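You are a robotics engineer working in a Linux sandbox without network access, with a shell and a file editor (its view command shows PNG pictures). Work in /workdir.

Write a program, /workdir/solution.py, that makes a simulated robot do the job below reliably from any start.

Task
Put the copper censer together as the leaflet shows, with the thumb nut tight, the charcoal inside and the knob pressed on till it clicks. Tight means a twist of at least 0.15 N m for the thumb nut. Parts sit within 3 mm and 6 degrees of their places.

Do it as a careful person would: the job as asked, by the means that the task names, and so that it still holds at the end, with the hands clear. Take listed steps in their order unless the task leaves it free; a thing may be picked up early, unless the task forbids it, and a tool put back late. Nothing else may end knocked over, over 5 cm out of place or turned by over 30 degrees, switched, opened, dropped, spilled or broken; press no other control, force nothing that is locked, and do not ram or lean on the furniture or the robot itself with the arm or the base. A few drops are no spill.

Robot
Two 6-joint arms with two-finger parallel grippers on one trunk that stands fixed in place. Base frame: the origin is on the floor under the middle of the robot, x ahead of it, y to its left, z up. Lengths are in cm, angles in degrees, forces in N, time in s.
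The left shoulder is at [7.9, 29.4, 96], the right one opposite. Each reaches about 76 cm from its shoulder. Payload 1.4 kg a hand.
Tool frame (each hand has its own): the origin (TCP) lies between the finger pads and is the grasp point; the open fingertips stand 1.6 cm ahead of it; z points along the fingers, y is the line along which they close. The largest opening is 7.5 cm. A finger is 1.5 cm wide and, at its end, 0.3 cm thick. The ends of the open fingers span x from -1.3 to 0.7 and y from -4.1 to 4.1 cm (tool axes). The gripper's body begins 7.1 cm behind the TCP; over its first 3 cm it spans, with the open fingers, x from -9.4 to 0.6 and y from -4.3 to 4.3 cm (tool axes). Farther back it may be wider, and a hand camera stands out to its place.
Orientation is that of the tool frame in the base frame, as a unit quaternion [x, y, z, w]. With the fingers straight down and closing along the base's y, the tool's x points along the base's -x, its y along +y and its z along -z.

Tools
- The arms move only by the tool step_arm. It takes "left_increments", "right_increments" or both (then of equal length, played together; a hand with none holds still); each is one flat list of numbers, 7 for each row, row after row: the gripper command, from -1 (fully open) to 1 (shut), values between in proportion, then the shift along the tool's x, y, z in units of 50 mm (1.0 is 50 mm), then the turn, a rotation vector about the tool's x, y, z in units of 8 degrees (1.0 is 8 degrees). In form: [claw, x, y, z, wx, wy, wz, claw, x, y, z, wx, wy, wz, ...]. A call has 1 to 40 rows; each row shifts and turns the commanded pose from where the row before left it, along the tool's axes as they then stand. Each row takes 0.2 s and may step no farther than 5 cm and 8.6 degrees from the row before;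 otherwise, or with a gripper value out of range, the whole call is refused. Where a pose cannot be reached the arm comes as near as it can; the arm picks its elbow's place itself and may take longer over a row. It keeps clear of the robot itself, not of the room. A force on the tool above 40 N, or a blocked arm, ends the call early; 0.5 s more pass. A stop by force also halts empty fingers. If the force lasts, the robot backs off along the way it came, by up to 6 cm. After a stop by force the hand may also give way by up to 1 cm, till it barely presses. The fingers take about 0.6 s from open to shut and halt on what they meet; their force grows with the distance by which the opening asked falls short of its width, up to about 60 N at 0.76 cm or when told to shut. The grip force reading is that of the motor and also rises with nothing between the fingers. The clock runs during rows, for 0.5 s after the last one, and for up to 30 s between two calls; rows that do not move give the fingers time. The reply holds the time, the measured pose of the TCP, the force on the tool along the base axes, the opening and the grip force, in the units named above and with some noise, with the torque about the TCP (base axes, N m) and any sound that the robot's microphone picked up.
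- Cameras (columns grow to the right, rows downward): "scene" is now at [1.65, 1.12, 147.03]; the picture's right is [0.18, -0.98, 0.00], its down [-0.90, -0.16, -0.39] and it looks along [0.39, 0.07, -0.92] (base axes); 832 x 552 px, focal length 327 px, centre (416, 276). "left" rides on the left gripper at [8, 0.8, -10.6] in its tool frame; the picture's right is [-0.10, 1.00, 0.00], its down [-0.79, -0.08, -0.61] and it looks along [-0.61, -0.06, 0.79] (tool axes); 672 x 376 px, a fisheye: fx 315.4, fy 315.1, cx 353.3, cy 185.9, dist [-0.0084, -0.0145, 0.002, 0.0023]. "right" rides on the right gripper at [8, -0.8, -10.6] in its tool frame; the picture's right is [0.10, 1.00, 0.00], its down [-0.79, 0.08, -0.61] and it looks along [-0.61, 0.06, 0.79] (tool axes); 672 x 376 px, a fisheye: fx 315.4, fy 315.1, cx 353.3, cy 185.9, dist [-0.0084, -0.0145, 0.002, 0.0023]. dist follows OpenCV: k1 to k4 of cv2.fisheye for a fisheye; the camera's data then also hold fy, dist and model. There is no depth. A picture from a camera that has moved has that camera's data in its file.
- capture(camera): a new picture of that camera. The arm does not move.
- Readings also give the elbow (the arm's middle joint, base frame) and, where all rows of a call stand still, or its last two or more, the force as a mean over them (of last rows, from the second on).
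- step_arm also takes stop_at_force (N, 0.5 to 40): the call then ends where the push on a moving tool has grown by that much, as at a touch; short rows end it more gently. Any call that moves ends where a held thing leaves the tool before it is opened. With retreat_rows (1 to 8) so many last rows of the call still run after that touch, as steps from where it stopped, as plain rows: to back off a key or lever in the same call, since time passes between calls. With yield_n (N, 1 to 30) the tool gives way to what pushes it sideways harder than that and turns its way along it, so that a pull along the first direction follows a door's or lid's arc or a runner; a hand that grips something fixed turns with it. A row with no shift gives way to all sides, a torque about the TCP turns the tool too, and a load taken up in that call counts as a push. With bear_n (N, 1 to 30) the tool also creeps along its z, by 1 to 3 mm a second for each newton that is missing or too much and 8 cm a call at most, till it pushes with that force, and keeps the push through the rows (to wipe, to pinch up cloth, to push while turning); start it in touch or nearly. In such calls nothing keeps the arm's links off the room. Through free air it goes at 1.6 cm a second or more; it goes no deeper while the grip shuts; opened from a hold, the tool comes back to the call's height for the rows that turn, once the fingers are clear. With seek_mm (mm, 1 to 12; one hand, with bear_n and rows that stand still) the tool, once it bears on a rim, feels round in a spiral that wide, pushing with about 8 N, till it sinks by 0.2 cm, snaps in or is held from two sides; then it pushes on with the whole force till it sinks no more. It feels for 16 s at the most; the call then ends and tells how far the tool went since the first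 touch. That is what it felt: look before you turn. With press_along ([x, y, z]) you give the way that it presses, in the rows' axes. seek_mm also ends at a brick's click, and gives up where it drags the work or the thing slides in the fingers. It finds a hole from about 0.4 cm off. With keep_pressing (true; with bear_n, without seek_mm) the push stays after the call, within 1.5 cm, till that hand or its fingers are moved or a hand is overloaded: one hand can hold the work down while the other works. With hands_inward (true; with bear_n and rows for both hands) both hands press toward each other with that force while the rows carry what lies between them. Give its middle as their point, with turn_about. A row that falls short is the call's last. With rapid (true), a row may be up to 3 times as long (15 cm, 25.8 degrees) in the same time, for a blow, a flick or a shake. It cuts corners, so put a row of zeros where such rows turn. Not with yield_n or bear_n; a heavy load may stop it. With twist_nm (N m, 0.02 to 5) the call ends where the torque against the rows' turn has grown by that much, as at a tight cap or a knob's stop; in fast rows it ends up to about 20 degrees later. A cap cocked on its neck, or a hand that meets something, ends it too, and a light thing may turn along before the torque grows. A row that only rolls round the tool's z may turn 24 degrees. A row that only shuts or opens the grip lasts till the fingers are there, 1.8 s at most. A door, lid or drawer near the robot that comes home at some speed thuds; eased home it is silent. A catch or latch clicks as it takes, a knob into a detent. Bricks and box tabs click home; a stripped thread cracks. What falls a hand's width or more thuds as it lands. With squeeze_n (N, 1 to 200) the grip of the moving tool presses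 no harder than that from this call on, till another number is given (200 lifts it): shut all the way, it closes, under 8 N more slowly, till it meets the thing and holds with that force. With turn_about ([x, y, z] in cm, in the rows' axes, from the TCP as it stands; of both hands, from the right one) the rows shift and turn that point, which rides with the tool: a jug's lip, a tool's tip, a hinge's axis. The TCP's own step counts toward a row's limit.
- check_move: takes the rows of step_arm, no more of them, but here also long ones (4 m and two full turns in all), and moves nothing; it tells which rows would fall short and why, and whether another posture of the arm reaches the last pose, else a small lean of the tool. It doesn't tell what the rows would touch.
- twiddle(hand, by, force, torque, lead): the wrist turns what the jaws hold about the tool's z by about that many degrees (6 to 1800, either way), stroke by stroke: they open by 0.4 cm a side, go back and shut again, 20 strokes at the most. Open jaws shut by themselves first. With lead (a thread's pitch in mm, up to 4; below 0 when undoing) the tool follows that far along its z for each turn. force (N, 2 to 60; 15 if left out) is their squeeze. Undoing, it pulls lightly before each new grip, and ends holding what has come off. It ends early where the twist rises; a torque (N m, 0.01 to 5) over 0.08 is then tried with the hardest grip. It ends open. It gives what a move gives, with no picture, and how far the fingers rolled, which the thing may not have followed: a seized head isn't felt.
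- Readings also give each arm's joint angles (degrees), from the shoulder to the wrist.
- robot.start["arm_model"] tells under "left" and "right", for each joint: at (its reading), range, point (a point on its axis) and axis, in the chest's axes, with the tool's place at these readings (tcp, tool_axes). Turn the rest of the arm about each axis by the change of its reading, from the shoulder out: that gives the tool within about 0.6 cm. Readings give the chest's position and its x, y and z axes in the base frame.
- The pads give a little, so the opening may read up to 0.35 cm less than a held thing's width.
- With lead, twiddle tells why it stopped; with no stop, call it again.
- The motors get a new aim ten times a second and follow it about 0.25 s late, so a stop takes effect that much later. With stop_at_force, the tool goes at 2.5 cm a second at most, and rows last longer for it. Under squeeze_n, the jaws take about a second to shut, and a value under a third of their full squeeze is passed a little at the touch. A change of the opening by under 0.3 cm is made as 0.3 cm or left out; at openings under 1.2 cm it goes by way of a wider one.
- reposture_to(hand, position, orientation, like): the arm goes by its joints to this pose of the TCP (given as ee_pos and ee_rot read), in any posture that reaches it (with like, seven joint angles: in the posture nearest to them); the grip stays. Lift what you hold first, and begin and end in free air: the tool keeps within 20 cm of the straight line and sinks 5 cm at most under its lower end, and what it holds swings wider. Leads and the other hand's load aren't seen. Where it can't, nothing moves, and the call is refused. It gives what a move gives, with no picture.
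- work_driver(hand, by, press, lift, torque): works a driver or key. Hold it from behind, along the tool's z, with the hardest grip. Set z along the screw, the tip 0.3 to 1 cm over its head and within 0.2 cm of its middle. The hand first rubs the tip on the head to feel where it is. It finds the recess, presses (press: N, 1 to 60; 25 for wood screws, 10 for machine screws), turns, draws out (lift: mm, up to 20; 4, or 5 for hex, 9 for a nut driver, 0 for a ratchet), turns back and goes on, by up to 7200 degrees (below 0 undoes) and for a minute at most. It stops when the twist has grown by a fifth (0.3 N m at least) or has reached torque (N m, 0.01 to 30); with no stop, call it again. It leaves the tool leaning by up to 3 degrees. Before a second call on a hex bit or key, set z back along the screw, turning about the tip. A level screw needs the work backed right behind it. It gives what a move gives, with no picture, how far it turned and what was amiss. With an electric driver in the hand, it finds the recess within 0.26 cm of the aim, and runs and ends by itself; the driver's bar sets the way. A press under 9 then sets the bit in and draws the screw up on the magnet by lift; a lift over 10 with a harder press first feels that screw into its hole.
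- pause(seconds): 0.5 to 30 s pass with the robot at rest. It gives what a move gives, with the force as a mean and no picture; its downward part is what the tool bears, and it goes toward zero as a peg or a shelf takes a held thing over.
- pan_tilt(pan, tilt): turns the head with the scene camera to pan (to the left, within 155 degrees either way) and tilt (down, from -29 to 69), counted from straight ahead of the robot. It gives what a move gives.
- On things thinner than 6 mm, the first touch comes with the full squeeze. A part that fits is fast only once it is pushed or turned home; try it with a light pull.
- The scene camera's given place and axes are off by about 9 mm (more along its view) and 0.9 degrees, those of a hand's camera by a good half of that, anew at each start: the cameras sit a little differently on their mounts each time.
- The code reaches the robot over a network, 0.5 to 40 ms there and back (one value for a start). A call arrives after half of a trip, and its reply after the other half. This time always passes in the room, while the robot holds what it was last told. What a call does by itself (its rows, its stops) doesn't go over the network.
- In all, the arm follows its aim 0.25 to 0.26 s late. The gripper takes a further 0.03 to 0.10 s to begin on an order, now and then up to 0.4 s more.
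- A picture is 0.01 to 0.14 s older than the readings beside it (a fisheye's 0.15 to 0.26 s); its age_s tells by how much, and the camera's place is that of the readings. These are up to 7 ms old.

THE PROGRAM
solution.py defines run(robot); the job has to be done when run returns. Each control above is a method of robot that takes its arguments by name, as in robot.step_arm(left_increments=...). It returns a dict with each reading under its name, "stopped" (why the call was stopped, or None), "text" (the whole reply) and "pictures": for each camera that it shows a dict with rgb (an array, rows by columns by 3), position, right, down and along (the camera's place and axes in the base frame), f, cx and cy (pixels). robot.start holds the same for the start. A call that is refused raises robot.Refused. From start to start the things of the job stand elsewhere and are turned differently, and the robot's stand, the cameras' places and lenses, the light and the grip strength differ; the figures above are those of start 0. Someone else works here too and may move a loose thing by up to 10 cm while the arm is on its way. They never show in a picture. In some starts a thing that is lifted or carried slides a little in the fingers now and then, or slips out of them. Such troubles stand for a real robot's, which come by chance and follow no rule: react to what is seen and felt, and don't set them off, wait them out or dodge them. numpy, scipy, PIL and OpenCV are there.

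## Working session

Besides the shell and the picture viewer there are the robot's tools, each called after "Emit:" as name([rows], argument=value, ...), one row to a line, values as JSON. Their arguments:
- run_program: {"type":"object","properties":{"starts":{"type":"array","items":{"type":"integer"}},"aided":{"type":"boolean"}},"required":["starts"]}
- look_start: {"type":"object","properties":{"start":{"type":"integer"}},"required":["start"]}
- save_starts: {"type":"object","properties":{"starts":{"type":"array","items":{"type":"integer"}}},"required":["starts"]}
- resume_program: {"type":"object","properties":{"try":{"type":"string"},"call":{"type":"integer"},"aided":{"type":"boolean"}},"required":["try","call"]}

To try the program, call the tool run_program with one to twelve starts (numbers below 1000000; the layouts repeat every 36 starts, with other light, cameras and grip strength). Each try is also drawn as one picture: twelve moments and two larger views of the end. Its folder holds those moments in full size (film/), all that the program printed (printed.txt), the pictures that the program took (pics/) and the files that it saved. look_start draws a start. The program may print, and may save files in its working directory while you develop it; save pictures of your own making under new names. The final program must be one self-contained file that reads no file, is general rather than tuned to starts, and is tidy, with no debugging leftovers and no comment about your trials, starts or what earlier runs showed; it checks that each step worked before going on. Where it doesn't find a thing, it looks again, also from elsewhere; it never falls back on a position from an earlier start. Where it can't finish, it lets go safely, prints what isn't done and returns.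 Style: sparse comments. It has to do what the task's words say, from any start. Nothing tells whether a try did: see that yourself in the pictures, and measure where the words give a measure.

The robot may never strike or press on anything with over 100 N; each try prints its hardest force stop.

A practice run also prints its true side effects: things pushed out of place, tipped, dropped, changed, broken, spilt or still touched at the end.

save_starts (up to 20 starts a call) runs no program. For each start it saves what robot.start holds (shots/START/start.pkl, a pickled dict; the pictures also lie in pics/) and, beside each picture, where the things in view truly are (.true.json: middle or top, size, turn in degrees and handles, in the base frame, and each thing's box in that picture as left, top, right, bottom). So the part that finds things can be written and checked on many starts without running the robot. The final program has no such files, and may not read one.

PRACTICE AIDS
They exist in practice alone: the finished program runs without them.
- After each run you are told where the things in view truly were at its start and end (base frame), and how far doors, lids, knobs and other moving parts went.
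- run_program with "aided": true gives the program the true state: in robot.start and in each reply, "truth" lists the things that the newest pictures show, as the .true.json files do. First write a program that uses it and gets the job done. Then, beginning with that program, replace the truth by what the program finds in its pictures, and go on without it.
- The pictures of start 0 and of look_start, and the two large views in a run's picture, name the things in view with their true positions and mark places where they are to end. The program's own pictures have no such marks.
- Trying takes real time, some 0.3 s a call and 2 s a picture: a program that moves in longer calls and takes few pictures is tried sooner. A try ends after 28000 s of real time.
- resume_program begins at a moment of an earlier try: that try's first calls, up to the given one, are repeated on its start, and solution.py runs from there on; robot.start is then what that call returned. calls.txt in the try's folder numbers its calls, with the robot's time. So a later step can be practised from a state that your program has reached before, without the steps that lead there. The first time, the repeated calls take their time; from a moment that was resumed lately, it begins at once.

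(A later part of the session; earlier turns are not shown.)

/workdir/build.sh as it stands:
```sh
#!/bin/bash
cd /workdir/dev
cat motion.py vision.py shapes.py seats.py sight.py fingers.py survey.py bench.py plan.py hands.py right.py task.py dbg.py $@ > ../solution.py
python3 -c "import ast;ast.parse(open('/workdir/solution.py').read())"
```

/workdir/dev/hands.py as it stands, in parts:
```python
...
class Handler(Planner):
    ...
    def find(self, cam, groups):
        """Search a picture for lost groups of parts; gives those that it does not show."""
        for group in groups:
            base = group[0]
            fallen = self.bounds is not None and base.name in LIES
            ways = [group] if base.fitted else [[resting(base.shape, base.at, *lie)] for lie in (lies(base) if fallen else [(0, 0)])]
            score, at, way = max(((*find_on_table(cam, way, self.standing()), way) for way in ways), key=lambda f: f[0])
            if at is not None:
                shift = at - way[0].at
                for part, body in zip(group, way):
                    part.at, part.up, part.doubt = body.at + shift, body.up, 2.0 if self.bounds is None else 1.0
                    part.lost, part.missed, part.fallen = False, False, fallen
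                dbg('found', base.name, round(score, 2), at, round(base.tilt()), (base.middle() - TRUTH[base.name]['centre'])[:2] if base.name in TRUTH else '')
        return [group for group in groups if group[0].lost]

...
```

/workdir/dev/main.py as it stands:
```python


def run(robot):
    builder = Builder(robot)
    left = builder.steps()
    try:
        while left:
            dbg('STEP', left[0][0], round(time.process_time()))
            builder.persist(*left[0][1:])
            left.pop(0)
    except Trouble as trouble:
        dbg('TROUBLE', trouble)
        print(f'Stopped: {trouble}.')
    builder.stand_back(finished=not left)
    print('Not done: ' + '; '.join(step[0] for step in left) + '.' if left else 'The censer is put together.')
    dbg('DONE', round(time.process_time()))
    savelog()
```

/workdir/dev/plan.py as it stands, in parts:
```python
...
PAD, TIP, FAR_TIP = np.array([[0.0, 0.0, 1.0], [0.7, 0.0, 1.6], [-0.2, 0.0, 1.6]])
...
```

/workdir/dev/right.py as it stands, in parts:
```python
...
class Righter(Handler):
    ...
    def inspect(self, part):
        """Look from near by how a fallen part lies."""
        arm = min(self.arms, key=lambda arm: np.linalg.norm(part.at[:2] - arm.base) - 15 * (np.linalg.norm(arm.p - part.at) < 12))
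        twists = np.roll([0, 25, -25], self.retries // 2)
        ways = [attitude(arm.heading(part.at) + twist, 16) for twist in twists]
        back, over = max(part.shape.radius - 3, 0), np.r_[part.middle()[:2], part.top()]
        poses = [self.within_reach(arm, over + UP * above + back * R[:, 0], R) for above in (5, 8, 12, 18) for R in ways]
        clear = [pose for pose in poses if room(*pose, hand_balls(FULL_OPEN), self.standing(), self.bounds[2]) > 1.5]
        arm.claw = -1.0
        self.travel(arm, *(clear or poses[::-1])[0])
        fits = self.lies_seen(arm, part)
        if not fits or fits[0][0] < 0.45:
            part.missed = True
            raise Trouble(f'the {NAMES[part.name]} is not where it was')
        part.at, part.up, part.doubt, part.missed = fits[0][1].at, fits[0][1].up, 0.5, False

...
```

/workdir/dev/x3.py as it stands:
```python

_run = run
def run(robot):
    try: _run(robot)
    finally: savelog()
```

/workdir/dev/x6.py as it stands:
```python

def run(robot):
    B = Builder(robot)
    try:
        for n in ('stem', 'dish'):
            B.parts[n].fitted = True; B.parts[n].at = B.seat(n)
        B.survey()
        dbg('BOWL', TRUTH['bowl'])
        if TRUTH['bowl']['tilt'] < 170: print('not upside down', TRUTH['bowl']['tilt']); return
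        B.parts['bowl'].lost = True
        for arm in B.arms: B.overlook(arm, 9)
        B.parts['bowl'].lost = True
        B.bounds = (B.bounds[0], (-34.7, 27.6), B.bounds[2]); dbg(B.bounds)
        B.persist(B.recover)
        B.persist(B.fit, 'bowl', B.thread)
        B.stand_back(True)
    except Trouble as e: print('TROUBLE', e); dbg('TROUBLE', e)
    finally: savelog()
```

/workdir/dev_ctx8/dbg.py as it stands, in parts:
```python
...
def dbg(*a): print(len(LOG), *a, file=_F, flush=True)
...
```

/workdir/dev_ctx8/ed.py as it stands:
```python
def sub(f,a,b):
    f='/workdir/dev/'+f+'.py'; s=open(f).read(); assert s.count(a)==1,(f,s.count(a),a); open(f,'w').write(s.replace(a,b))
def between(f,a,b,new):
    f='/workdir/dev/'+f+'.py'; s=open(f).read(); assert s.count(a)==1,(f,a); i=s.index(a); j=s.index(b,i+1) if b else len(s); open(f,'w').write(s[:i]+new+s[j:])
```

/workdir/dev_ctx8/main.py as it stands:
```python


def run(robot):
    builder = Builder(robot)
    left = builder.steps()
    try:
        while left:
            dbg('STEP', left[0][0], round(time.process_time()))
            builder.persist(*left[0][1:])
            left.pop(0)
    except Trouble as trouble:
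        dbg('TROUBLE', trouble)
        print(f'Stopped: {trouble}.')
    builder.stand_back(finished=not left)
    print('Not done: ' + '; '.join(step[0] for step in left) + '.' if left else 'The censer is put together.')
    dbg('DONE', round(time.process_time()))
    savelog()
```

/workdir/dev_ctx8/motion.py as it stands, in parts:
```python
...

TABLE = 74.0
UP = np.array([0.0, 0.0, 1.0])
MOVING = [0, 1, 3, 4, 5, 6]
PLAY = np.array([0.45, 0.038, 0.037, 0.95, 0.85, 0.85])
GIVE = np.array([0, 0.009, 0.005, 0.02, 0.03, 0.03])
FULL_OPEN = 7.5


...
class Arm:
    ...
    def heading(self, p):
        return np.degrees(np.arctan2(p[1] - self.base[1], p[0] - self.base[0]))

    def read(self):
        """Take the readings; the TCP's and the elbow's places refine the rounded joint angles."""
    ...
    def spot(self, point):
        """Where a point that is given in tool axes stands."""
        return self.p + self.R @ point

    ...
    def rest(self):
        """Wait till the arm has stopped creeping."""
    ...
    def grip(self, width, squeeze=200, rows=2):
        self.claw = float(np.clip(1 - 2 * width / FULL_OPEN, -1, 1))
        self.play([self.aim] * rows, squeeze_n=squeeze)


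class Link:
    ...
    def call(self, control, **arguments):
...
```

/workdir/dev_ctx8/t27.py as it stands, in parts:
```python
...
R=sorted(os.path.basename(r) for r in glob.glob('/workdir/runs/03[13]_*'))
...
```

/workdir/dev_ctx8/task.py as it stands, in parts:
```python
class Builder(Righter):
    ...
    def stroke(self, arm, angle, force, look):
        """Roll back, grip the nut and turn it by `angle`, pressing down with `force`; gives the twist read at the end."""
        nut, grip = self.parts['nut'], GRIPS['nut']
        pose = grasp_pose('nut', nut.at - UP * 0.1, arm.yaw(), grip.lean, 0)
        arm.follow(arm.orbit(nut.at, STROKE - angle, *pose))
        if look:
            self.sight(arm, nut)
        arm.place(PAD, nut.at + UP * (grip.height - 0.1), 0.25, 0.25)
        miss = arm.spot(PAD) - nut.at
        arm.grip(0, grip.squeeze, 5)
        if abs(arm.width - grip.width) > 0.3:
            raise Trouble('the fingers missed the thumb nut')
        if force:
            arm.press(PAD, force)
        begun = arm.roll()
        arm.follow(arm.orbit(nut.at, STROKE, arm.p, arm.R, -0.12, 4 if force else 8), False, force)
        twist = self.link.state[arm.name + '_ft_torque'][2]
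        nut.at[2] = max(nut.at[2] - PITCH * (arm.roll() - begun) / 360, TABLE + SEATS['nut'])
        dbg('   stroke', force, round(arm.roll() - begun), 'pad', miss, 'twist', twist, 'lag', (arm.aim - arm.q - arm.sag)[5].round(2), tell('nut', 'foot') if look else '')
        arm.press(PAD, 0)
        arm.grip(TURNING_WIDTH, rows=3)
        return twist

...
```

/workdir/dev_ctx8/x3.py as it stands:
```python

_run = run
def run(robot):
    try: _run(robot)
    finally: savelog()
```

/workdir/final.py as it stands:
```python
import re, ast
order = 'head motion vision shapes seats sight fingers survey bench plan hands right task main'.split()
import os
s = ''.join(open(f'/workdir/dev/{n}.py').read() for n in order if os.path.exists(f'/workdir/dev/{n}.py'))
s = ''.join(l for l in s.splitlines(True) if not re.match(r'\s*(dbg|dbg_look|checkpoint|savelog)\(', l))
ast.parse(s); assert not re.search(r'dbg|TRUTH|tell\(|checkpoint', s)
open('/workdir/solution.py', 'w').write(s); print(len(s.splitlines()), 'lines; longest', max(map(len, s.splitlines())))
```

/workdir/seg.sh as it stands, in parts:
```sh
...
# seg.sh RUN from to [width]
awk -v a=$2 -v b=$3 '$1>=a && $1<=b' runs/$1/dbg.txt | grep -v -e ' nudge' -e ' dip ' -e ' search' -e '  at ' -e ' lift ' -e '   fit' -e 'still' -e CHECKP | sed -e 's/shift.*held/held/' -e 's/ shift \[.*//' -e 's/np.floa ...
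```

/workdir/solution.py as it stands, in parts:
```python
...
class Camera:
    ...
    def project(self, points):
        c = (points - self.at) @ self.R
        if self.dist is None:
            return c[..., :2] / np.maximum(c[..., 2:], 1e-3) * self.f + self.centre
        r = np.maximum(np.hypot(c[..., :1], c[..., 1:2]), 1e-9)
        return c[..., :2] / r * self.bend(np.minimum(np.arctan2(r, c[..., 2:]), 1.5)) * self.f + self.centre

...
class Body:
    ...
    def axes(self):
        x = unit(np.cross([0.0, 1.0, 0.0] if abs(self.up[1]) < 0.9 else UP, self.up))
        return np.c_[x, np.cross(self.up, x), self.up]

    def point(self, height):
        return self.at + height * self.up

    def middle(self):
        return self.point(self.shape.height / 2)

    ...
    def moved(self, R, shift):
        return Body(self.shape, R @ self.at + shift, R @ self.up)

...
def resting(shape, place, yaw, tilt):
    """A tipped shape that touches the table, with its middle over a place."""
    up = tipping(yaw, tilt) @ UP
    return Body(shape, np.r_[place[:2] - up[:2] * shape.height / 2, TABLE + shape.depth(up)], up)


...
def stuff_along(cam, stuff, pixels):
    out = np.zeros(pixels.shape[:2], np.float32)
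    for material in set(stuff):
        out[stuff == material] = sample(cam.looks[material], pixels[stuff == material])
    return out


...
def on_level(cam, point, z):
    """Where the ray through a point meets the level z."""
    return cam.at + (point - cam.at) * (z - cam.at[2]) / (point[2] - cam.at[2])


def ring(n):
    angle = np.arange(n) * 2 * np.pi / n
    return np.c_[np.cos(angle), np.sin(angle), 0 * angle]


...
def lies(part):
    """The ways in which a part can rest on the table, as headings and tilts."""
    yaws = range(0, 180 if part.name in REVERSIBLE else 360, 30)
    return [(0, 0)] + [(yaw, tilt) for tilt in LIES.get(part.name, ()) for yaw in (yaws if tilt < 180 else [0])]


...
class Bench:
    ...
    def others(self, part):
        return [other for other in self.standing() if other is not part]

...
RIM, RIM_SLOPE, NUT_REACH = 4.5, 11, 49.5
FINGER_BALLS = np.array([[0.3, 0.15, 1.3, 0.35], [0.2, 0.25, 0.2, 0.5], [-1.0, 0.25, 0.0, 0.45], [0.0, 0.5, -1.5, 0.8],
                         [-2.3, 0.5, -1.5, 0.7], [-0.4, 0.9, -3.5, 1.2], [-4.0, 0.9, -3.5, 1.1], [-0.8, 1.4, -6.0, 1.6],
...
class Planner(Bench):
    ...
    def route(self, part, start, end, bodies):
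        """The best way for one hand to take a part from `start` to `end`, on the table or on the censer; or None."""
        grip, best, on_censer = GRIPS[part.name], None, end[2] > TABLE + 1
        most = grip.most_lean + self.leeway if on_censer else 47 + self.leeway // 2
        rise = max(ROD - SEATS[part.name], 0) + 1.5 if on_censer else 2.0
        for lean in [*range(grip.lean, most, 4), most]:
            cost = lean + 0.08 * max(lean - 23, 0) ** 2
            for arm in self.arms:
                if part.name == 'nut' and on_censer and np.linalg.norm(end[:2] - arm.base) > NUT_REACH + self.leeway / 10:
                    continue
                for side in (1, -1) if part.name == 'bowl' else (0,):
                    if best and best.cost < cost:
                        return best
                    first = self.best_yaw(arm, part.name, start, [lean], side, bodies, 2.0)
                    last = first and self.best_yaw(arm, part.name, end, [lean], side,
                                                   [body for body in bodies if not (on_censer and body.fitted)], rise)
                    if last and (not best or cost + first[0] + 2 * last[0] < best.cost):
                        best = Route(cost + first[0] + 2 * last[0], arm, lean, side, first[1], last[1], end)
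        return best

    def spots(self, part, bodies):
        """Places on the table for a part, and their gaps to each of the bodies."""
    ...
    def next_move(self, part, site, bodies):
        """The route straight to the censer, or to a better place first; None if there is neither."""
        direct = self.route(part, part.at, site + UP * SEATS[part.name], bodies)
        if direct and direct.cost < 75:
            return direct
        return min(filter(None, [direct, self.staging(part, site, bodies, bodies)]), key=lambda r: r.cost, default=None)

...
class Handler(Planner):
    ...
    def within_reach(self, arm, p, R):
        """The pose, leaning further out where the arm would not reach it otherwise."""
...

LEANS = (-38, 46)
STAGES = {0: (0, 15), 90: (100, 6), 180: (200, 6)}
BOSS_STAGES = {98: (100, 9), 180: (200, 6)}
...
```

View /workdir/runs/039_start257/film.png

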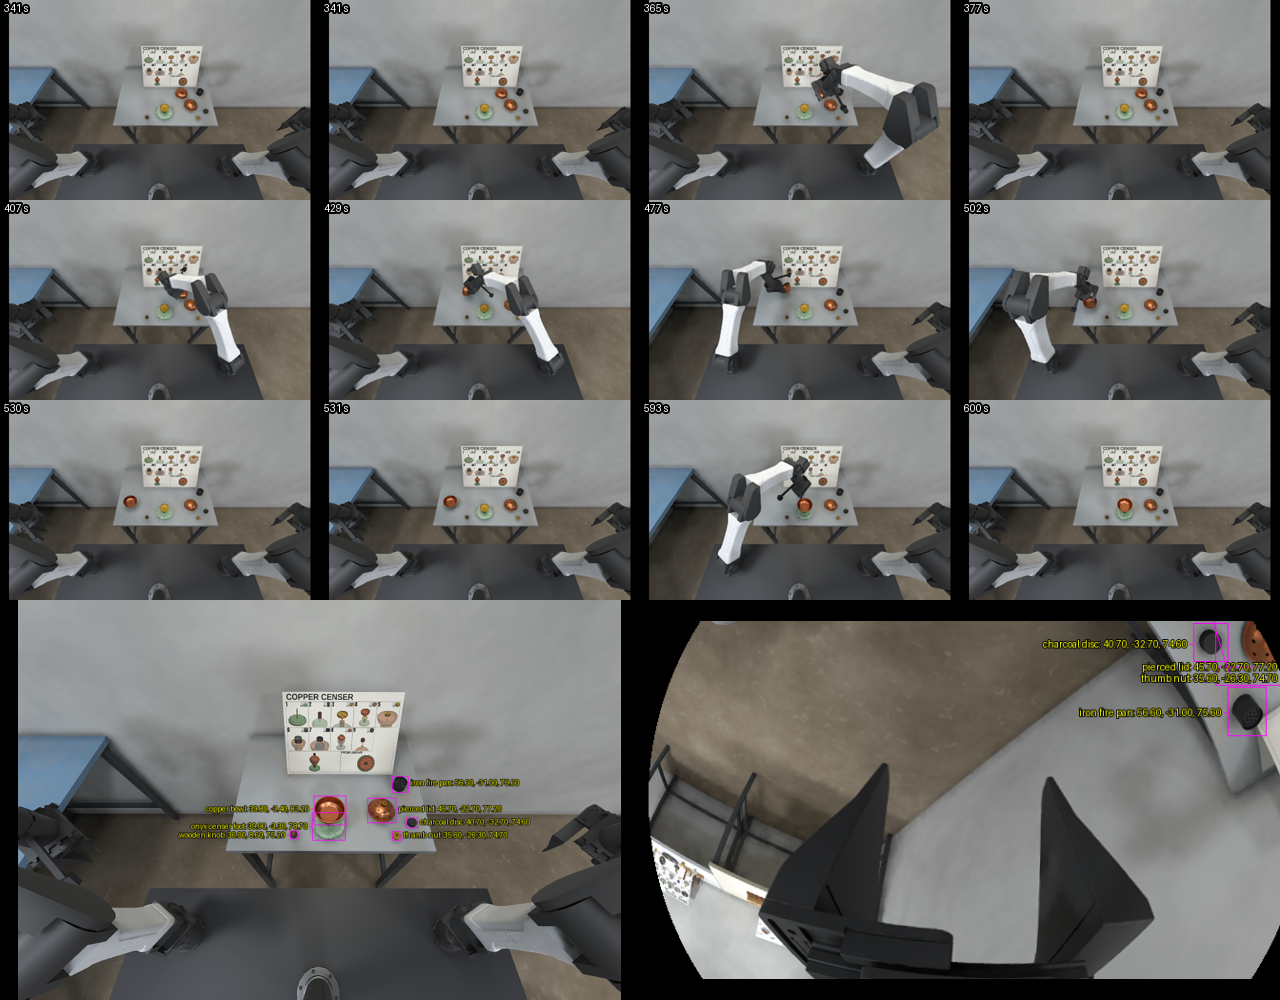

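```bash
cd /workdir && sed -i 's/if not fits or fits\[0\]\[0\] < 0.45:/if not fits or fits[0][0] < 0.4:/' dev/right.py; for s in 249 259 248; do echo == $s; grep -E "SET|SITS|PICK (disc|pan)|width" runs/037_start$s/dbg.txt | awk '/PICK pan/{f=1} f' | sed 's/np.float64//g; s/rel .*//' | cut -c1-170; done; sed -n '/^3[0-9] /,/^46 /p' runs/037_start259/dbg.txt | cut -c1-200 | head -50
```

```text
== 249
361 PICK pan (23, 0, (5.23380806779214), (43.32964566251069), array([44.84,  6.61, 82.45]), 0) right
373    width 4.92 moved [ 0.06 -0.17  0.03]
389    SET [0. 0.] -> [-0.01  0.12] gap 0.25 -0.22 TRUE pan off [0.  0.1] z 0.11 tilt 1 
395    SET [ 0.   -0.05] -> [-0.02 -0.01] gap 0.25 -0.19 TRUE pan off [0. 0.] z 0.11 tilt 0 
401    SITS pan (array([ 0.04,  0.02, -0.01]), 0.0) TRUE pan off [0.1 0. ] z 0.01 tilt 0 
401 PICK disc (39, 0, (83.74400926705675), (26.914421559134208), array([ 40.4 , -12.56,  74.  ]), 0) right
413    width 3.17 moved [-0.05  0.09 -0.16]
428 PICK disc (22, 0, (26.79062964395043), (43.65307670950581), array([44.03,  6.26, 85.22]), 0) right
440    width 3.17 moved [ 0.03 -0.07 -0.  ]
457    SET [0. 0.] -> [-0.1   0.13] gap 0.25 0.23 TRUE disc off [0.  0.2] z 0.54 tilt 2 
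463    SET [ 0.04 -0.05] -> [ 0.05 -0.02] gap 0.25 0.04 TRUE disc off [0.1 0. ] z 0.34 tilt 2 
469    SITS disc (array([0.15, 0.13, 0.  ]), 0.0) TRUE disc off [0.2 0.1] z -0.06 tilt 0 
473    SITS disc (array([0.23, 0.2 , 0.  ]), 0.0) TRUE disc off [0.2 0.1] z -0.06 tilt 0 
473 PICK disc (22, 0, (43.65307670950581), (43.65307670950581), array([44.03,  6.26, 85.22]), 0) right
483    width 3.19 moved [-0.08 -0.06 -0.03]
495    SET [0. 0.] -> [0.09 0.09] gap 0.25 0.12 TRUE disc off [0. 0.] z 0.44 tilt 1 
503    SET [-0.04 -0.04] -> [-0.02 -0.02] gap 0.25 -0.3 TRUE disc off [-0.1 -0.1] z -0.06 tilt 0 
510    SITS disc (array([-0.05, -0.14,  0.  ]), 0.0) TRUE disc off [-0.1 -0.1] z -0.06 tilt 0 
521    width 1.63 moved [-0.08 -0.02  0.05]
555    SITS lid (array([-0.  ,  0.  ,  0.01]), (0.24083275607942753)) TRUE lid off [0.  0.1] z -0.01 tilt 0 
571    width 2.32 moved [-0.19 -0.02  0.08]
== 259
442 PICK pan (47, 0, (24.341483820873087), (31.483905559446544), array([49.92, -3.13, 74.  ]), 0) right
453    width 4.88 moved [ 0.02 -0.03  0.03]
468 PICK pan (15, 0, (31.2053282037867), (13.930344037451906), array([ 49.58, -19.21,  82.45]), 0) right
479    width 4.86 moved [ 0.09 -0.02 -0.11]
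496    SET [0. 0.] -> [-0.04 -0.1 ] gap 0.25 -0.15 TRUE pan off [ 0.  -0.1] z 0.11 tilt 1 
505    SET [0.01 0.04] -> [-0.08 -0.03] gap 0.25 -0.1 TRUE pan off [-0.1  0. ] z 0.11 tilt 1 
512    SITS pan (array([-0.08, -0.02, -0.02]), 0.0) TRUE pan off [-0.1  0. ] z 0.01 tilt 0 
512 PICK disc (15, 0, (-34.52937721988689), (13.81150024620688), array([ 49.76, -19.26,  85.22]), 0) right
525    width 3.18 moved [-0.2  -0.08 -0.15]
541    SET [0. 0.] -> [0.24 0.07] gap 0.3 0.05 TRUE disc off [0.1 0.1] z 0.44 tilt 2 
547    SET [-0.1  -0.03] -> [-0.28  0.01] gap 0.31 -0.16 TRUE disc off [-0.4  0. ] z 0.24 tilt 3 
555    SET [ 0.01 -0.03] -> [-0.07 -0.04] gap 0.3 -0.11 TRUE disc off [-0.2  0. ] z 0.24 tilt 2 
561    SITS disc (array([-0.27,  0.1 ,  0.  ]), 0.0) TRUE disc off [-0.3  0.1] z -0.06 tilt 0 
564    SITS disc (array([-0.25,  0.1 ,  0.  ]), 0.0) TRUE disc off [-0.3  0.1] z -0.06 tilt 0 
564 PICK disc (15, 0, (13.81150024620688), (13.81150024620688), array([ 49.76, -19.26,  85.22]), 0) right
578    width 3.16 moved [-0.01 -0.07  0.15]
593    SET [0. 0.] -> [-0.16 -0.08] gap 0.25 -0.3 TRUE disc off [-0.2 -0.2] z 0.04 tilt 2 
599    SET [0.07 0.03] -> [ 0.02 -0.03] gap 0.25 -0.18 TRUE disc off [0. 0.] z 0.14 tilt 1 
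605    SITS disc (array([-0.04, -0.06,  0.  ]), 0.0) TRUE disc off [0. 0.] z -0.06 tilt 0 
620    width 1.62 moved [-0.11 -0.05  0.02]
643    SITS lid (array([-0.,  0.,  0.]), (0.35381533485108013)) TRUE lid off [0.  0.1] z -0.01 tilt 0 
655    width 2.32 moved [ 0.03  0.07 -0.  ]
691    width 2.34 moved [-0.04 -0.18  0.12]
== 248
303 PICK pan (15, 0, (16.760383080643507), (41.3074458165478), array([39.13, -0.92, 82.45]), 0) right
315    width 4.86 moved [ 0.03 -0.07  0.18]
331    SET [0. 0.] -> [0.1  0.13] gap 0.25 -0.08 TRUE pan off [0.1 0.1] z 0.21 tilt 1 
337    SET [-0.04 -0.05] -> [-0.06 -0.07] gap 0.25 -0.1 TRUE pan off [-0.1 -0.1] z 0.21 tilt 2 
344    SITS pan (array([-0.12, -0.13, -0.01]), 0.0) TRUE pan off [-0.1 -0.1] z 0.01 tilt 0 
347    SITS pan (array([-0.11, -0.11, -0.01]), 0.0) TRUE pan off [-0.1 -0.1] z 0.01 tilt 0 
347 PICK disc (15, 0, (13.461714438476887), (41.10446176521458), array([39.25, -1.02, 85.22]), 0) right
361    width 3.2 moved [0.11 0.06 0.25]
378    SET [0. 0.] -> [-0.01 -0.11] gap 0.25 -0.04 TRUE disc off [-0.1 -0.2] z 0.34 tilt 2 
387    SET [0.   0.04] -> [-0.16 -0.1 ] gap 0.25 -0.27 TRUE disc off [-0.3 -0.2] z 0.04 tilt 2 
394    SET [0.07 0.08] -> [0.08 0.15] gap 0.25 0.05 TRUE disc off [0.  0.1] z 0.44 tilt 1 
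403    SET [0.04 0.02] -> [-0.01  0.02] gap 0.25 -0.32 TRUE disc off [-0.1  0. ] z 0.04 tilt 2 
410    SITS disc (array([-0.2 , -0.05,  0.  ]), 0.0) TRUE disc off [-0.1  0. ] z -0.06 tilt 0 
413    SITS disc (array([-0.14, -0.04,  0.  ]), 0.0) TRUE disc off [-0.1  0. ] z -0.06 tilt 0 
428    width 1.58 moved [ 0.08 -0.13  0.13]
458    SITS lid (array([-0.01, -0.01,  0.02]), (0.049584693967466696)) TRUE lid off [ 0.  -0.1] z -0.01 tilt 0 
475    width 2.34 moved [-0.03  0.03  0.1 ]
30    lower [-0.1   0.12  0.04]
32    hold 0.78 0.87 [-0.01 -0.02  0.04] [-0.76  0.21  0.21]
32    search foot 0.95 [-0.14  0.32  0.08] 1.4
32    search bowl 0.95 [-0.27  0.22  0.17] 1.6
32    search pan 1.0 [-0.42  0.31 -0.19] 1.5
32    search disc 1.0 [-0.01  0.4  -0.18] 1.4
32    fit [-0.03 -0.16 -0.  ] [ 0.06  0.04 -0.18] foot:0.85 bowl:0.90 pan:1.00 disc:1.00
32 LOOK right p [ 47.98 -32.73  79.76] shift [0.53 0.   0.2 ] twist [-0.88 -1.52  3.22] foot[0.59 0.3 ] bowl[0.45 0.66] pan[0.34 0.46] disc[0.49 0.18] held lid at [ 48.25 -32.69  74.04] up [ 0.21 -0.4
35       dip -0.0749383796147498 aim-q -1.8384198767296382 sag -0.29004586358266027 play 1.4589327946692974
36    lift [-0.17  0.03 -0.25] [-0.22 -0.35  0.26 -0.29 -0.53 -0.36]
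38    search foot 0.99 [ 0.17 -0.17  0.12] 1.4
38    search pan 1.0 [ 0.25 -0.31 -0.15] 1.6
38    search disc 1.0 [-0.02 -0.13  0.02] 1.4
38    search lid 0.91 [ 0.01 -0.13  0.  ] 2.5
38    fit [-0.01  0.08 -0.09] [0.02 0.07 0.14] foot:0.85 pan:1.00 disc:1.00 lid:0.82
38 LOOK right p [ 48.41 -32.86  83.35] shift [0.53 0.08 0.1 ] twist [-0.81 -1.58  3.09] foot[0.57 0.09] pan[0.42 0.24] disc[ 0.53 -0.01] lid[0.6  0.05] 
38 PICK foot (15, 0, np.float64(8.604519903661327), np.float64(20.40383067278523), array([ 49.03, -14.02,  74.  ]), 0) right
38 travel right [ 56.71 -22.35  88.56] z 85.35313952749478 margin 0.7 18
39    at [ 0.06 -0.11 -0.16] [0.29 0.39 0.2 ] sag [-0.04 -0.92  1.09 -0.79 -0.38 -0.36]
41    search foot 0.31 [ 2.59 -1.54  1.62] 2.5
41    search stem 0.99 [-0.26  0.06  0.1 ] 1.7
41    search bowl 1.0 [0.17 0.05 0.22] 1.8
41    search nut 0.95 [-0.27  0.06  0.08] 1.8
41    search pan 1.0 [-0.13 -0.04 -0.15] 1.7
41    search disc 1.0 [ 0.03  0.12 -0.06] 1.6
41    search lid None [0. 0. 0.] 1.5
41    search knob 0.98 [-0.22  0.12  0.14] 1.9
41    fit [-0.03 -0.02 -0.05] [-0.   -0.18 -0.09] stem:1.00 bowl:0.96 nut:0.79 pan:1.00 disc:1.00 knob:1.00
41 LOOK right p [ 56.74 -22.46  88.34] shift [0.5  0.06 0.05] twist [-0.98 -1.53  3.17] stem[0.43 0.11] bowl[0.43 0.26] nut[0.41 0.24] pan[0.5  0.27] disc[0.71 0.11] knob[0.4  0.42] 
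41 RETRY the foot is not where it was
45 travel right [ 20. -50. 100.] z 88.46826851990988 margin 1.5 18
46    at [-0.07 -0.5   0.  ] [-2.09 -0.35 -0.77] sag [ 0.07 -0.24  0.42 -0.79 -0.38 -0.65]
```

```bash
cd /workdir && python3 final.py && awk 'length>120{print NR": "length": "$0}' solution.py; grep -n "#" solution.py | head; cat dev/fingers.py; cat dev/seats.py
```

```text
2028 lines; longest 133
147: 127:             stopped = self.link.call('step_arm', **{self.name + '_increments': [float(v) for v in rows]}, **options)['stopped']
579: 126: LIES = {'stem': (90,), 'dish': (90, 180), 'bowl': (43, 180), 'nut': (90, 180), 'pan': (90, 180), 'disc': (90,), 'knob': (90,)}
633: 123:     return np.maximum(stuff_along(cam, stuff, inner), np.maximum(mirroring, sheen)), stuff_along(cam, stuff, outer) * alike
734: 127:     circles = [cam.project(part.point(height) + shifts + ring(48) @ part.axes().T * (radius + band)) for band in (-0.09, 0.09)]
830: 130:     tile = np.stack(np.meshgrid(np.arange(-4, 4.1, 0.5), np.arange(-4, 4.1, 0.5), [min(base.shape.height / 2, 2.5)]), -1)[:, :, 0]
1040: 126:             starts += [body.moved(Q, pad - Q @ pad) for Q in map(turn, 0.15 * np.array([across, -across, closing, -closing]))]
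1115: 125:     """The least gap between the hand and the bodies, the leaflet, the robot's shelf and the table, for one or many poses."""
1159: 122:                 if part.name == 'nut' and on_censer and np.linalg.norm(end[:2] - arm.base) > NUT_REACH + self.leeway / 10:
1178: 126:         gaps = [np.linalg.norm((spots - body.at)[:, :2], axis=1) - radius - body.shape.radius - body.spare * (not body.fitted)
1187: 131:         cost += 0.1 * np.abs(np.linalg.norm(spots[:, :2] - arm.base, axis=1) - 41) + 0.05 * np.linalg.norm(spots - part.at, axis=1)
1232: 126:             route = not other.fitted and self.next_move(part, site, [body for body in self.others(part) if body is not other])
1251: 122:         barring = [part for part in loose if np.linalg.norm(part.at - site) < foot.shape.radius + part.shape.radius + 1.2]
1281: 123:         promise = strain + 2 * np.clip(far.max(0) - 46, 0, 20) + (40 * (gaps < 1.2) + 1.5 * np.clip(4 - gaps, 0, 3)).sum(0)
1304: 133:             ways = [group] if base.fitted else [[resting(base.shape, base.at, *lie)] for lie in (lies(base) if fallen else [(0, 0)])]
1549: 123:             fits.append((score, resting(part.shape, on_level(cam, seen.middle(), body.middle()[2]), seen.heading(), tilt)))
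1563: 130:         arm = min(self.arms, key=lambda arm: np.linalg.norm(part.at[:2] - arm.base) - 15 * (np.linalg.norm(arm.p - part.at) < 12))
1567: 121:         poses = [self.within_reach(arm, over + UP * above + back * R[:, 0], R) for above in (5, 8, 12, 18) for R in ways]
1654: 124:         """Take a part up for the censer, if need be by way of a place on the table; the hand leans more only if it must."""
1886: 122:         """Roll back, grip the nut and turn it by `angle`, pressing down with `force`; gives the twist read at the end."""


FINGER = np.array([[0.86, 0.18, 1.3], [0.86, 0.62, -1.3], [0.86, 2.35, -5.6],
                   [-0.14, 0.0, 1.25], [-2.64, 0.0, -1.3], [-7.04, 0.1, -5.6]])


def finger_corners(side, width):
    """The outer edge on the camera's side, then the inner edge on the far side; from the tip up, in tool axes."""
    return (FINGER + [0, width / 2, 0]) * [1, side, 1]


def find_mount(cam, p, R, width):
    """How far the camera sits from its stated place (tool axes), from the fingers' outline; with the contrast found."""
    points, normals = [], []
    for side in (1, -1):
        v = finger_corners(side, width) @ R.T + p
        middle = cam.project(v[[1, 4]]).mean(0)
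        for a, b in ((v[0], v[1]), (v[1], (v[1] + v[2]) / 2), (v[3] * 0.7 + v[4] * 0.3, v[4])):
            line = a + np.linspace(0.05, 0.95, 10)[:, None] * (b - a)
            across = unit(cam.project(b) - cam.project(a))[::-1] * [1, -1]
            points.append(line)
            normals.append(np.tile(across * np.sign(across @ (cam.project(line[5]) - middle)), (10, 1)))
    points, normals = np.vstack(points), np.vstack(normals)
    grey = cv2.GaussianBlur(cam.rgb.mean(2), (0, 0), 0.6)
    best, score = np.zeros(3), 0.0
    for step, n, band in ((0.15, 10, 3.0), (0.05, 7, 1.5), (0.02, 5, 1.0)):
        k = np.arange(-n, n + 1) * step
        shifts = best + np.stack(np.meshgrid(k, k, k), -1).reshape(-1, 3)
        uv = cam.project(points - (shifts @ R.T)[:, None])
        inner, outer = sample(grey, uv - band * normals), sample(grey, uv + band * normals)
        contrast = ((outer - inner) / (outer + inner + 10)).mean(1)
        best, score = shifts[contrast.argmax()], max(score, contrast.max())
    return best, score


def finger_mask(cam, p, R, width):
    mask = np.zeros(cam.rgb.shape[:2], np.uint8)
    u = np.linspace(0, 1, 8)[:, None]
    for side in (1, -1):
        v = finger_corners(side, width)
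        v = np.vstack([v, v[:3] * [1, 0, 1] + [0, side * width / 2, 0]]).reshape(3, 3, 3)
        for a, b in zip(u[:-1], u[1:]):
            for k, stretch in ((0, 1.0), (1, 1.3)):
                piece = np.vstack([v[:, k] + stretch * t * (v[:, k + 1] - v[:, k]) for t in (a, b)])
                cv2.fillConvexPoly(mask, cv2.convexHull(np.int32(cam.project(piece @ R.T + p).round())), 1)
    y = np.linspace(-1, 1, 15) * (width / 2 + 3)
    body = np.r_[np.c_[0.7 + 0 * y, y, -6.2 + 0 * y], np.c_[0.7 + 0 * y, -y, -14 + 0 * y]]
    cv2.fillPoly(mask, [np.int32(cam.project(body @ R.T + p))], 1)
    return cv2.dilate(mask, cv2.getStructuringElement(cv2.MORPH_ELLIPSE, (7, 7))).astype(np.float32)
SEATS = {'foot': 0.0, 'stem': 2.4, 'dish': 6.4, 'bowl': 6.67, 'nut': 8.45, 'pan': 8.45, 'disc': 11.22, 'lid': 11.07,
         'knob': 16.68}
ROD, PAN_RIM = 9.29, 0.5
DEPTHS = {'lid': 0.22, 'knob': 0.35}
NAMES = {'foot': 'foot', 'stem': 'stem', 'dish': 'ash dish', 'bowl': 'bowl', 'nut': 'thumb nut', 'pan': 'fire pan',
         'disc': 'charcoal', 'lid': 'lid', 'knob': 'knob'}
PITCH, STROKE, TURNING_WIDTH, TIGHT = 0.1, 104, 4.0, 0.15
BY_SIZE = ('foot', 'lid', 'bowl', 'dish', 'pan', 'stem', 'disc', 'nut', 'knob')
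SUPPORTS = {'pan': 'bowl', 'disc': 'pan', 'lid': 'bowl', 'knob': 'lid'}
SLACK = {'pan': 0.17, 'disc': 0.19, 'lid': 0.22, 'knob': 0.25}
THREADED = ('stem', 'dish', 'bowl')
LIES = {'stem': (90,), 'dish': (90, 180), 'bowl': (43, 180), 'nut': (90, 180), 'pan': (90, 180), 'disc': (90,), 'knob': (90,)}
REVERSIBLE = ('stem', 'disc')
ATTEMPTS = 10
```

```bash
cd /workdir && cat > dev/head.py <<'EOF'
"""Put the copper censer together: foot, stem, ash dish, bowl, thumb nut, fire pan, charcoal, lid, knob.

Every part is a solid of revolution. The scene camera finds the parts; the hands' cameras then fit their outlines,
which also gives each hand's true pose and the seat of a part in the fingers. Each step is checked by sight, touch
or sound; after any trouble the table is surveyed anew and the step is taken up again.

Lengths are in cm and forces in N; angles are in degrees, except in rotation vectors.
"""
EOF
cat > dev/seats.py <<'EOF'
NAMES = {'foot': 'foot', 'stem': 'stem', 'dish': 'ash dish', 'bowl': 'bowl', 'nut': 'thumb nut', 'pan': 'fire pan',
         'disc': 'charcoal', 'lid': 'lid', 'knob': 'knob'}
BY_SIZE = ('foot', 'lid', 'bowl', 'dish', 'pan', 'stem', 'disc', 'nut', 'knob')

# The height of each part's underside in the finished censer, in the leaflet's order.
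SEATS = {'foot': 0.0, 'stem': 2.4, 'dish': 6.4, 'bowl': 6.67, 'nut': 8.45, 'pan': 8.45, 'disc': 11.22, 'lid': 11.07,
         'knob': 16.68}
SUPPORTS = {'pan': 'bowl', 'disc': 'pan', 'lid': 'bowl', 'knob': 'lid'}
SLACK = {'pan': 0.17, 'disc': 0.19, 'lid': 0.22, 'knob': 0.25}
DEPTHS = {'lid': 0.22, 'knob': 0.35}
THREADED = ('stem', 'dish', 'bowl')
ROD, PAN_RIM = 9.29, 0.5
PITCH, STROKE, TURNING_WIDTH, TIGHT = 0.1, 104, 4.0, 0.15

# The tilts at which a fallen part can come to rest.
LIES = {'stem': (90,), 'dish': (90, 180), 'bowl': (43, 180), 'nut': (90, 180), 'pan': (90, 180), 'disc': (90,),
        'knob': (90,)}
REVERSIBLE = ('stem', 'disc')
ATTEMPTS = 10
EOF
cat > /tmp/e.py <<'EOF'
exec(open('/workdir/dev/ed.py').read())
sub('motion', """            stopped = self.link.call('step_arm', **{self.name + '_increments': [float(v) for v in rows]}, **options)['stopped']
""", """            options[self.name + '_increments'] = [float(v) for v in rows]
            stopped = self.link.call('step_arm', **options)['stopped']
""")
sub('motion', "MOVING = [0, 1, 3, 4, 5, 6]\n", "\n# The joints that move, the play that friction leaves in each, and how far each gives under a load.\nMOVING = [0, 1, 3, 4, 5, 6]\n")
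sub('motion', "FULL_OPEN = 7.5\n", "")
sub('motion', "TABLE = 74.0\n", "TABLE, FULL_OPEN = 74.0, 7.5\n")
sub('sight', "    return np.maximum(stuff_along(cam, stuff, inner), np.maximum(mirroring, sheen)), stuff_along(cam, stuff, outer) * alike\n",
"""    inside = np.maximum(stuff_along(cam, stuff, inner), np.maximum(mirroring, sheen))
    return inside, stuff_along(cam, stuff, outer) * alike
""")
sub('sight', "    circles = [cam.project(part.point(height) + shifts + ring(48) @ part.axes().T * (radius + band)) for band in (-0.09, 0.09)]\n",
"""    centres, around = part.point(height) + shifts, ring(48) @ part.axes().T
    circles = [cam.project(centres + around * (radius + band)) for band in (-0.09, 0.09)]
""")
sub('survey', "    tile = np.stack(np.meshgrid(np.arange(-4, 4.1, 0.5), np.arange(-4, 4.1, 0.5), [min(base.shape.height / 2, 2.5)]), -1)[:, :, 0]\n",
"""    steps = np.arange(-4, 4.1, 0.5)
    tile = np.stack(np.meshgrid(steps, steps, [min(base.shape.height / 2, 2.5)]), -1)[:, :, 0]
""")
sub('bench', "            starts += [body.moved(Q, pad - Q @ pad) for Q in map(turn, 0.15 * np.array([across, -across, closing, -closing]))]\n",
"""            pivots = map(turn, 0.15 * np.array([across, -across, closing, -closing]))
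            starts += [body.moved(Q, pad - Q @ pad) for Q in pivots]
""")
sub('plan', "The least gap between the hand and the bodies, the leaflet, the robot's shelf and the table, for one or many poses.", "The hand's least gap to the bodies, the leaflet, the robot's shelf and the table, for one or many poses.")
sub('plan', """        for lean in [*range(grip.lean, most, 4), most]:
            cost = lean + 0.08 * max(lean - 23, 0) ** 2
            for arm in self.arms:
                if part.name == 'nut' and on_censer and np.linalg.norm(end[:2] - arm.base) > NUT_REACH + self.leeway / 10:
                    continue
""", """        reach = NUT_REACH + self.leeway / 10 if part.name == 'nut' and on_censer else np.inf
        arms = [arm for arm in self.arms if np.linalg.norm(end[:2] - arm.base) <= reach]
        for lean in [*range(grip.lean, most, 4), most]:
            cost = lean + 0.08 * max(lean - 23, 0) ** 2
            for arm in arms:
""")
sub('plan', """        gaps = [np.linalg.norm((spots - body.at)[:, :2], axis=1) - radius - body.shape.radius - body.spare * (not body.fitted)
                for body in bodies]
""", """        needs = [radius + body.shape.radius + body.spare * (not body.fitted) for body in bodies]
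        gaps = [np.linalg.norm((spots - body.at)[:, :2], axis=1) - need for body, need in zip(bodies, needs)]
""")
sub('plan', "        cost += 0.1 * np.abs(np.linalg.norm(spots[:, :2] - arm.base, axis=1) - 41) + 0.05 * np.linalg.norm(spots - part.at, axis=1)\n",
"""        cost += 0.1 * np.abs(np.linalg.norm(spots[:, :2] - arm.base, axis=1) - 41)
        cost += 0.05 * np.linalg.norm(spots - part.at, axis=1)
""")
sub('plan', "            route = not other.fitted and self.next_move(part, site, [body for body in self.others(part) if body is not other])\n",
"""            rest = [body for body in self.others(part) if body is not other]
            route = not other.fitted and self.next_move(part, site, rest)
""")
sub('plan', "        barring = [part for part in loose if np.linalg.norm(part.at - site) < foot.shape.radius + part.shape.radius + 1.2]\n",
"""        barring = [part for part in loose
                   if np.linalg.norm(part.at - site) < foot.shape.radius + part.shape.radius + 1.2]
""")
sub('plan', "        promise = strain + 2 * np.clip(far.max(0) - 46, 0, 20) + (40 * (gaps < 1.2) + 1.5 * np.clip(4 - gaps, 0, 3)).sum(0)\n",
"""        crowding = (40 * (gaps < 1.2) + 1.5 * np.clip(4 - gaps, 0, 3)).sum(0)
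        promise = strain + 2 * np.clip(far.max(0) - 46, 0, 20) + crowding
""")
sub('hands', "            ways = [group] if base.fitted else [[resting(base.shape, base.at, *lie)] for lie in (lies(base) if fallen else [(0, 0)])]\n",
"""            poses = lies(base) if fallen else [(0, 0)]
            ways = [group] if base.fitted else [[resting(base.shape, base.at, *pose)] for pose in poses]
""")
sub('right', "            fits.append((score, resting(part.shape, on_level(cam, seen.middle(), body.middle()[2]), seen.heading(), tilt)))\n",
"""            place = on_level(cam, seen.middle(), body.middle()[2])
            fits.append((score, resting(part.shape, place, seen.heading(), tilt)))
""")
sub('right', "        arm = min(self.arms, key=lambda arm: np.linalg.norm(part.at[:2] - arm.base) - 15 * (np.linalg.norm(arm.p - part.at) < 12))\n",
"""        arm = min(self.arms, key=lambda arm: np.linalg.norm(part.at[:2] - arm.base)
                  - 15 * (np.linalg.norm(arm.p - part.at) < 12))
""")
sub('right', "        poses = [self.within_reach(arm, over + UP * above + back * R[:, 0], R) for above in (5, 8, 12, 18) for R in ways]\n",
"        poses = [self.within_reach(arm, over + UP * up + back * R[:, 0], R) for up in (5, 8, 12, 18) for R in ways]\n")
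sub('task', "Take a part up for the censer, if need be by way of a place on the table; the hand leans more only if it must.", "Take a part up for the censer, if need be by way of a place on the table, or with more lean.")
sub('task', "Roll back, grip the nut and turn it by `angle`, pressing down with `force`; gives the twist read at the end.", "Roll back, grip the nut and turn it by `angle`, pressing down with `force`; gives the twist at the end.")
sub('right', "LEANS = (-38, 46)\n", "# The range of the hand's lean near the table; the tilts at which a part can be put down, with cost and tolerance.\nLEANS = (-38, 46)\n")
sub('plan', "FINGER_BALLS = ", "\n# Balls (x, y, z, radius; tool axes) that enclose a finger and the rest of the hand.\nFINGER_BALLS = ")
EOF
python3 /tmp/e.py && python3 final.py && awk 'length>120{print NR": "length": "$0}' solution.py; python3 dev/lint.py; sed -i 's/^cat motion.py/cat head.py motion.py/' build.sh; timeout 500 python3 dev/plantest.py 2 | grep -c FAIL
```

```text
2057 lines; longest 120
undefined names set()
self attrs undefined set()
unused set()
find unused locals {'score'}
caught unused locals {'base', 'z'}
stroke unused locals {'miss'}
unused consts set()
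0
```

```bash
cd /workdir && cat > /tmp/e.py <<'EOF'
exec(open('/workdir/dev/ed.py').read())
sub('task', "        miss = arm.spot(PAD) - nut.at\n", "        dbg('   pad', arm.spot(PAD) - nut.at)\n")
sub('task', "'pad', miss, ", "")
sub('hands', "            score, at, way = max(", "            _, at, way = max(")
sub('hands', "base.name, round(score, 2), at", "base.name, round(_, 2), at")
EOF
python3 /tmp/e.py && ./build.sh main.py x3.py
```

```text
(no output)
```

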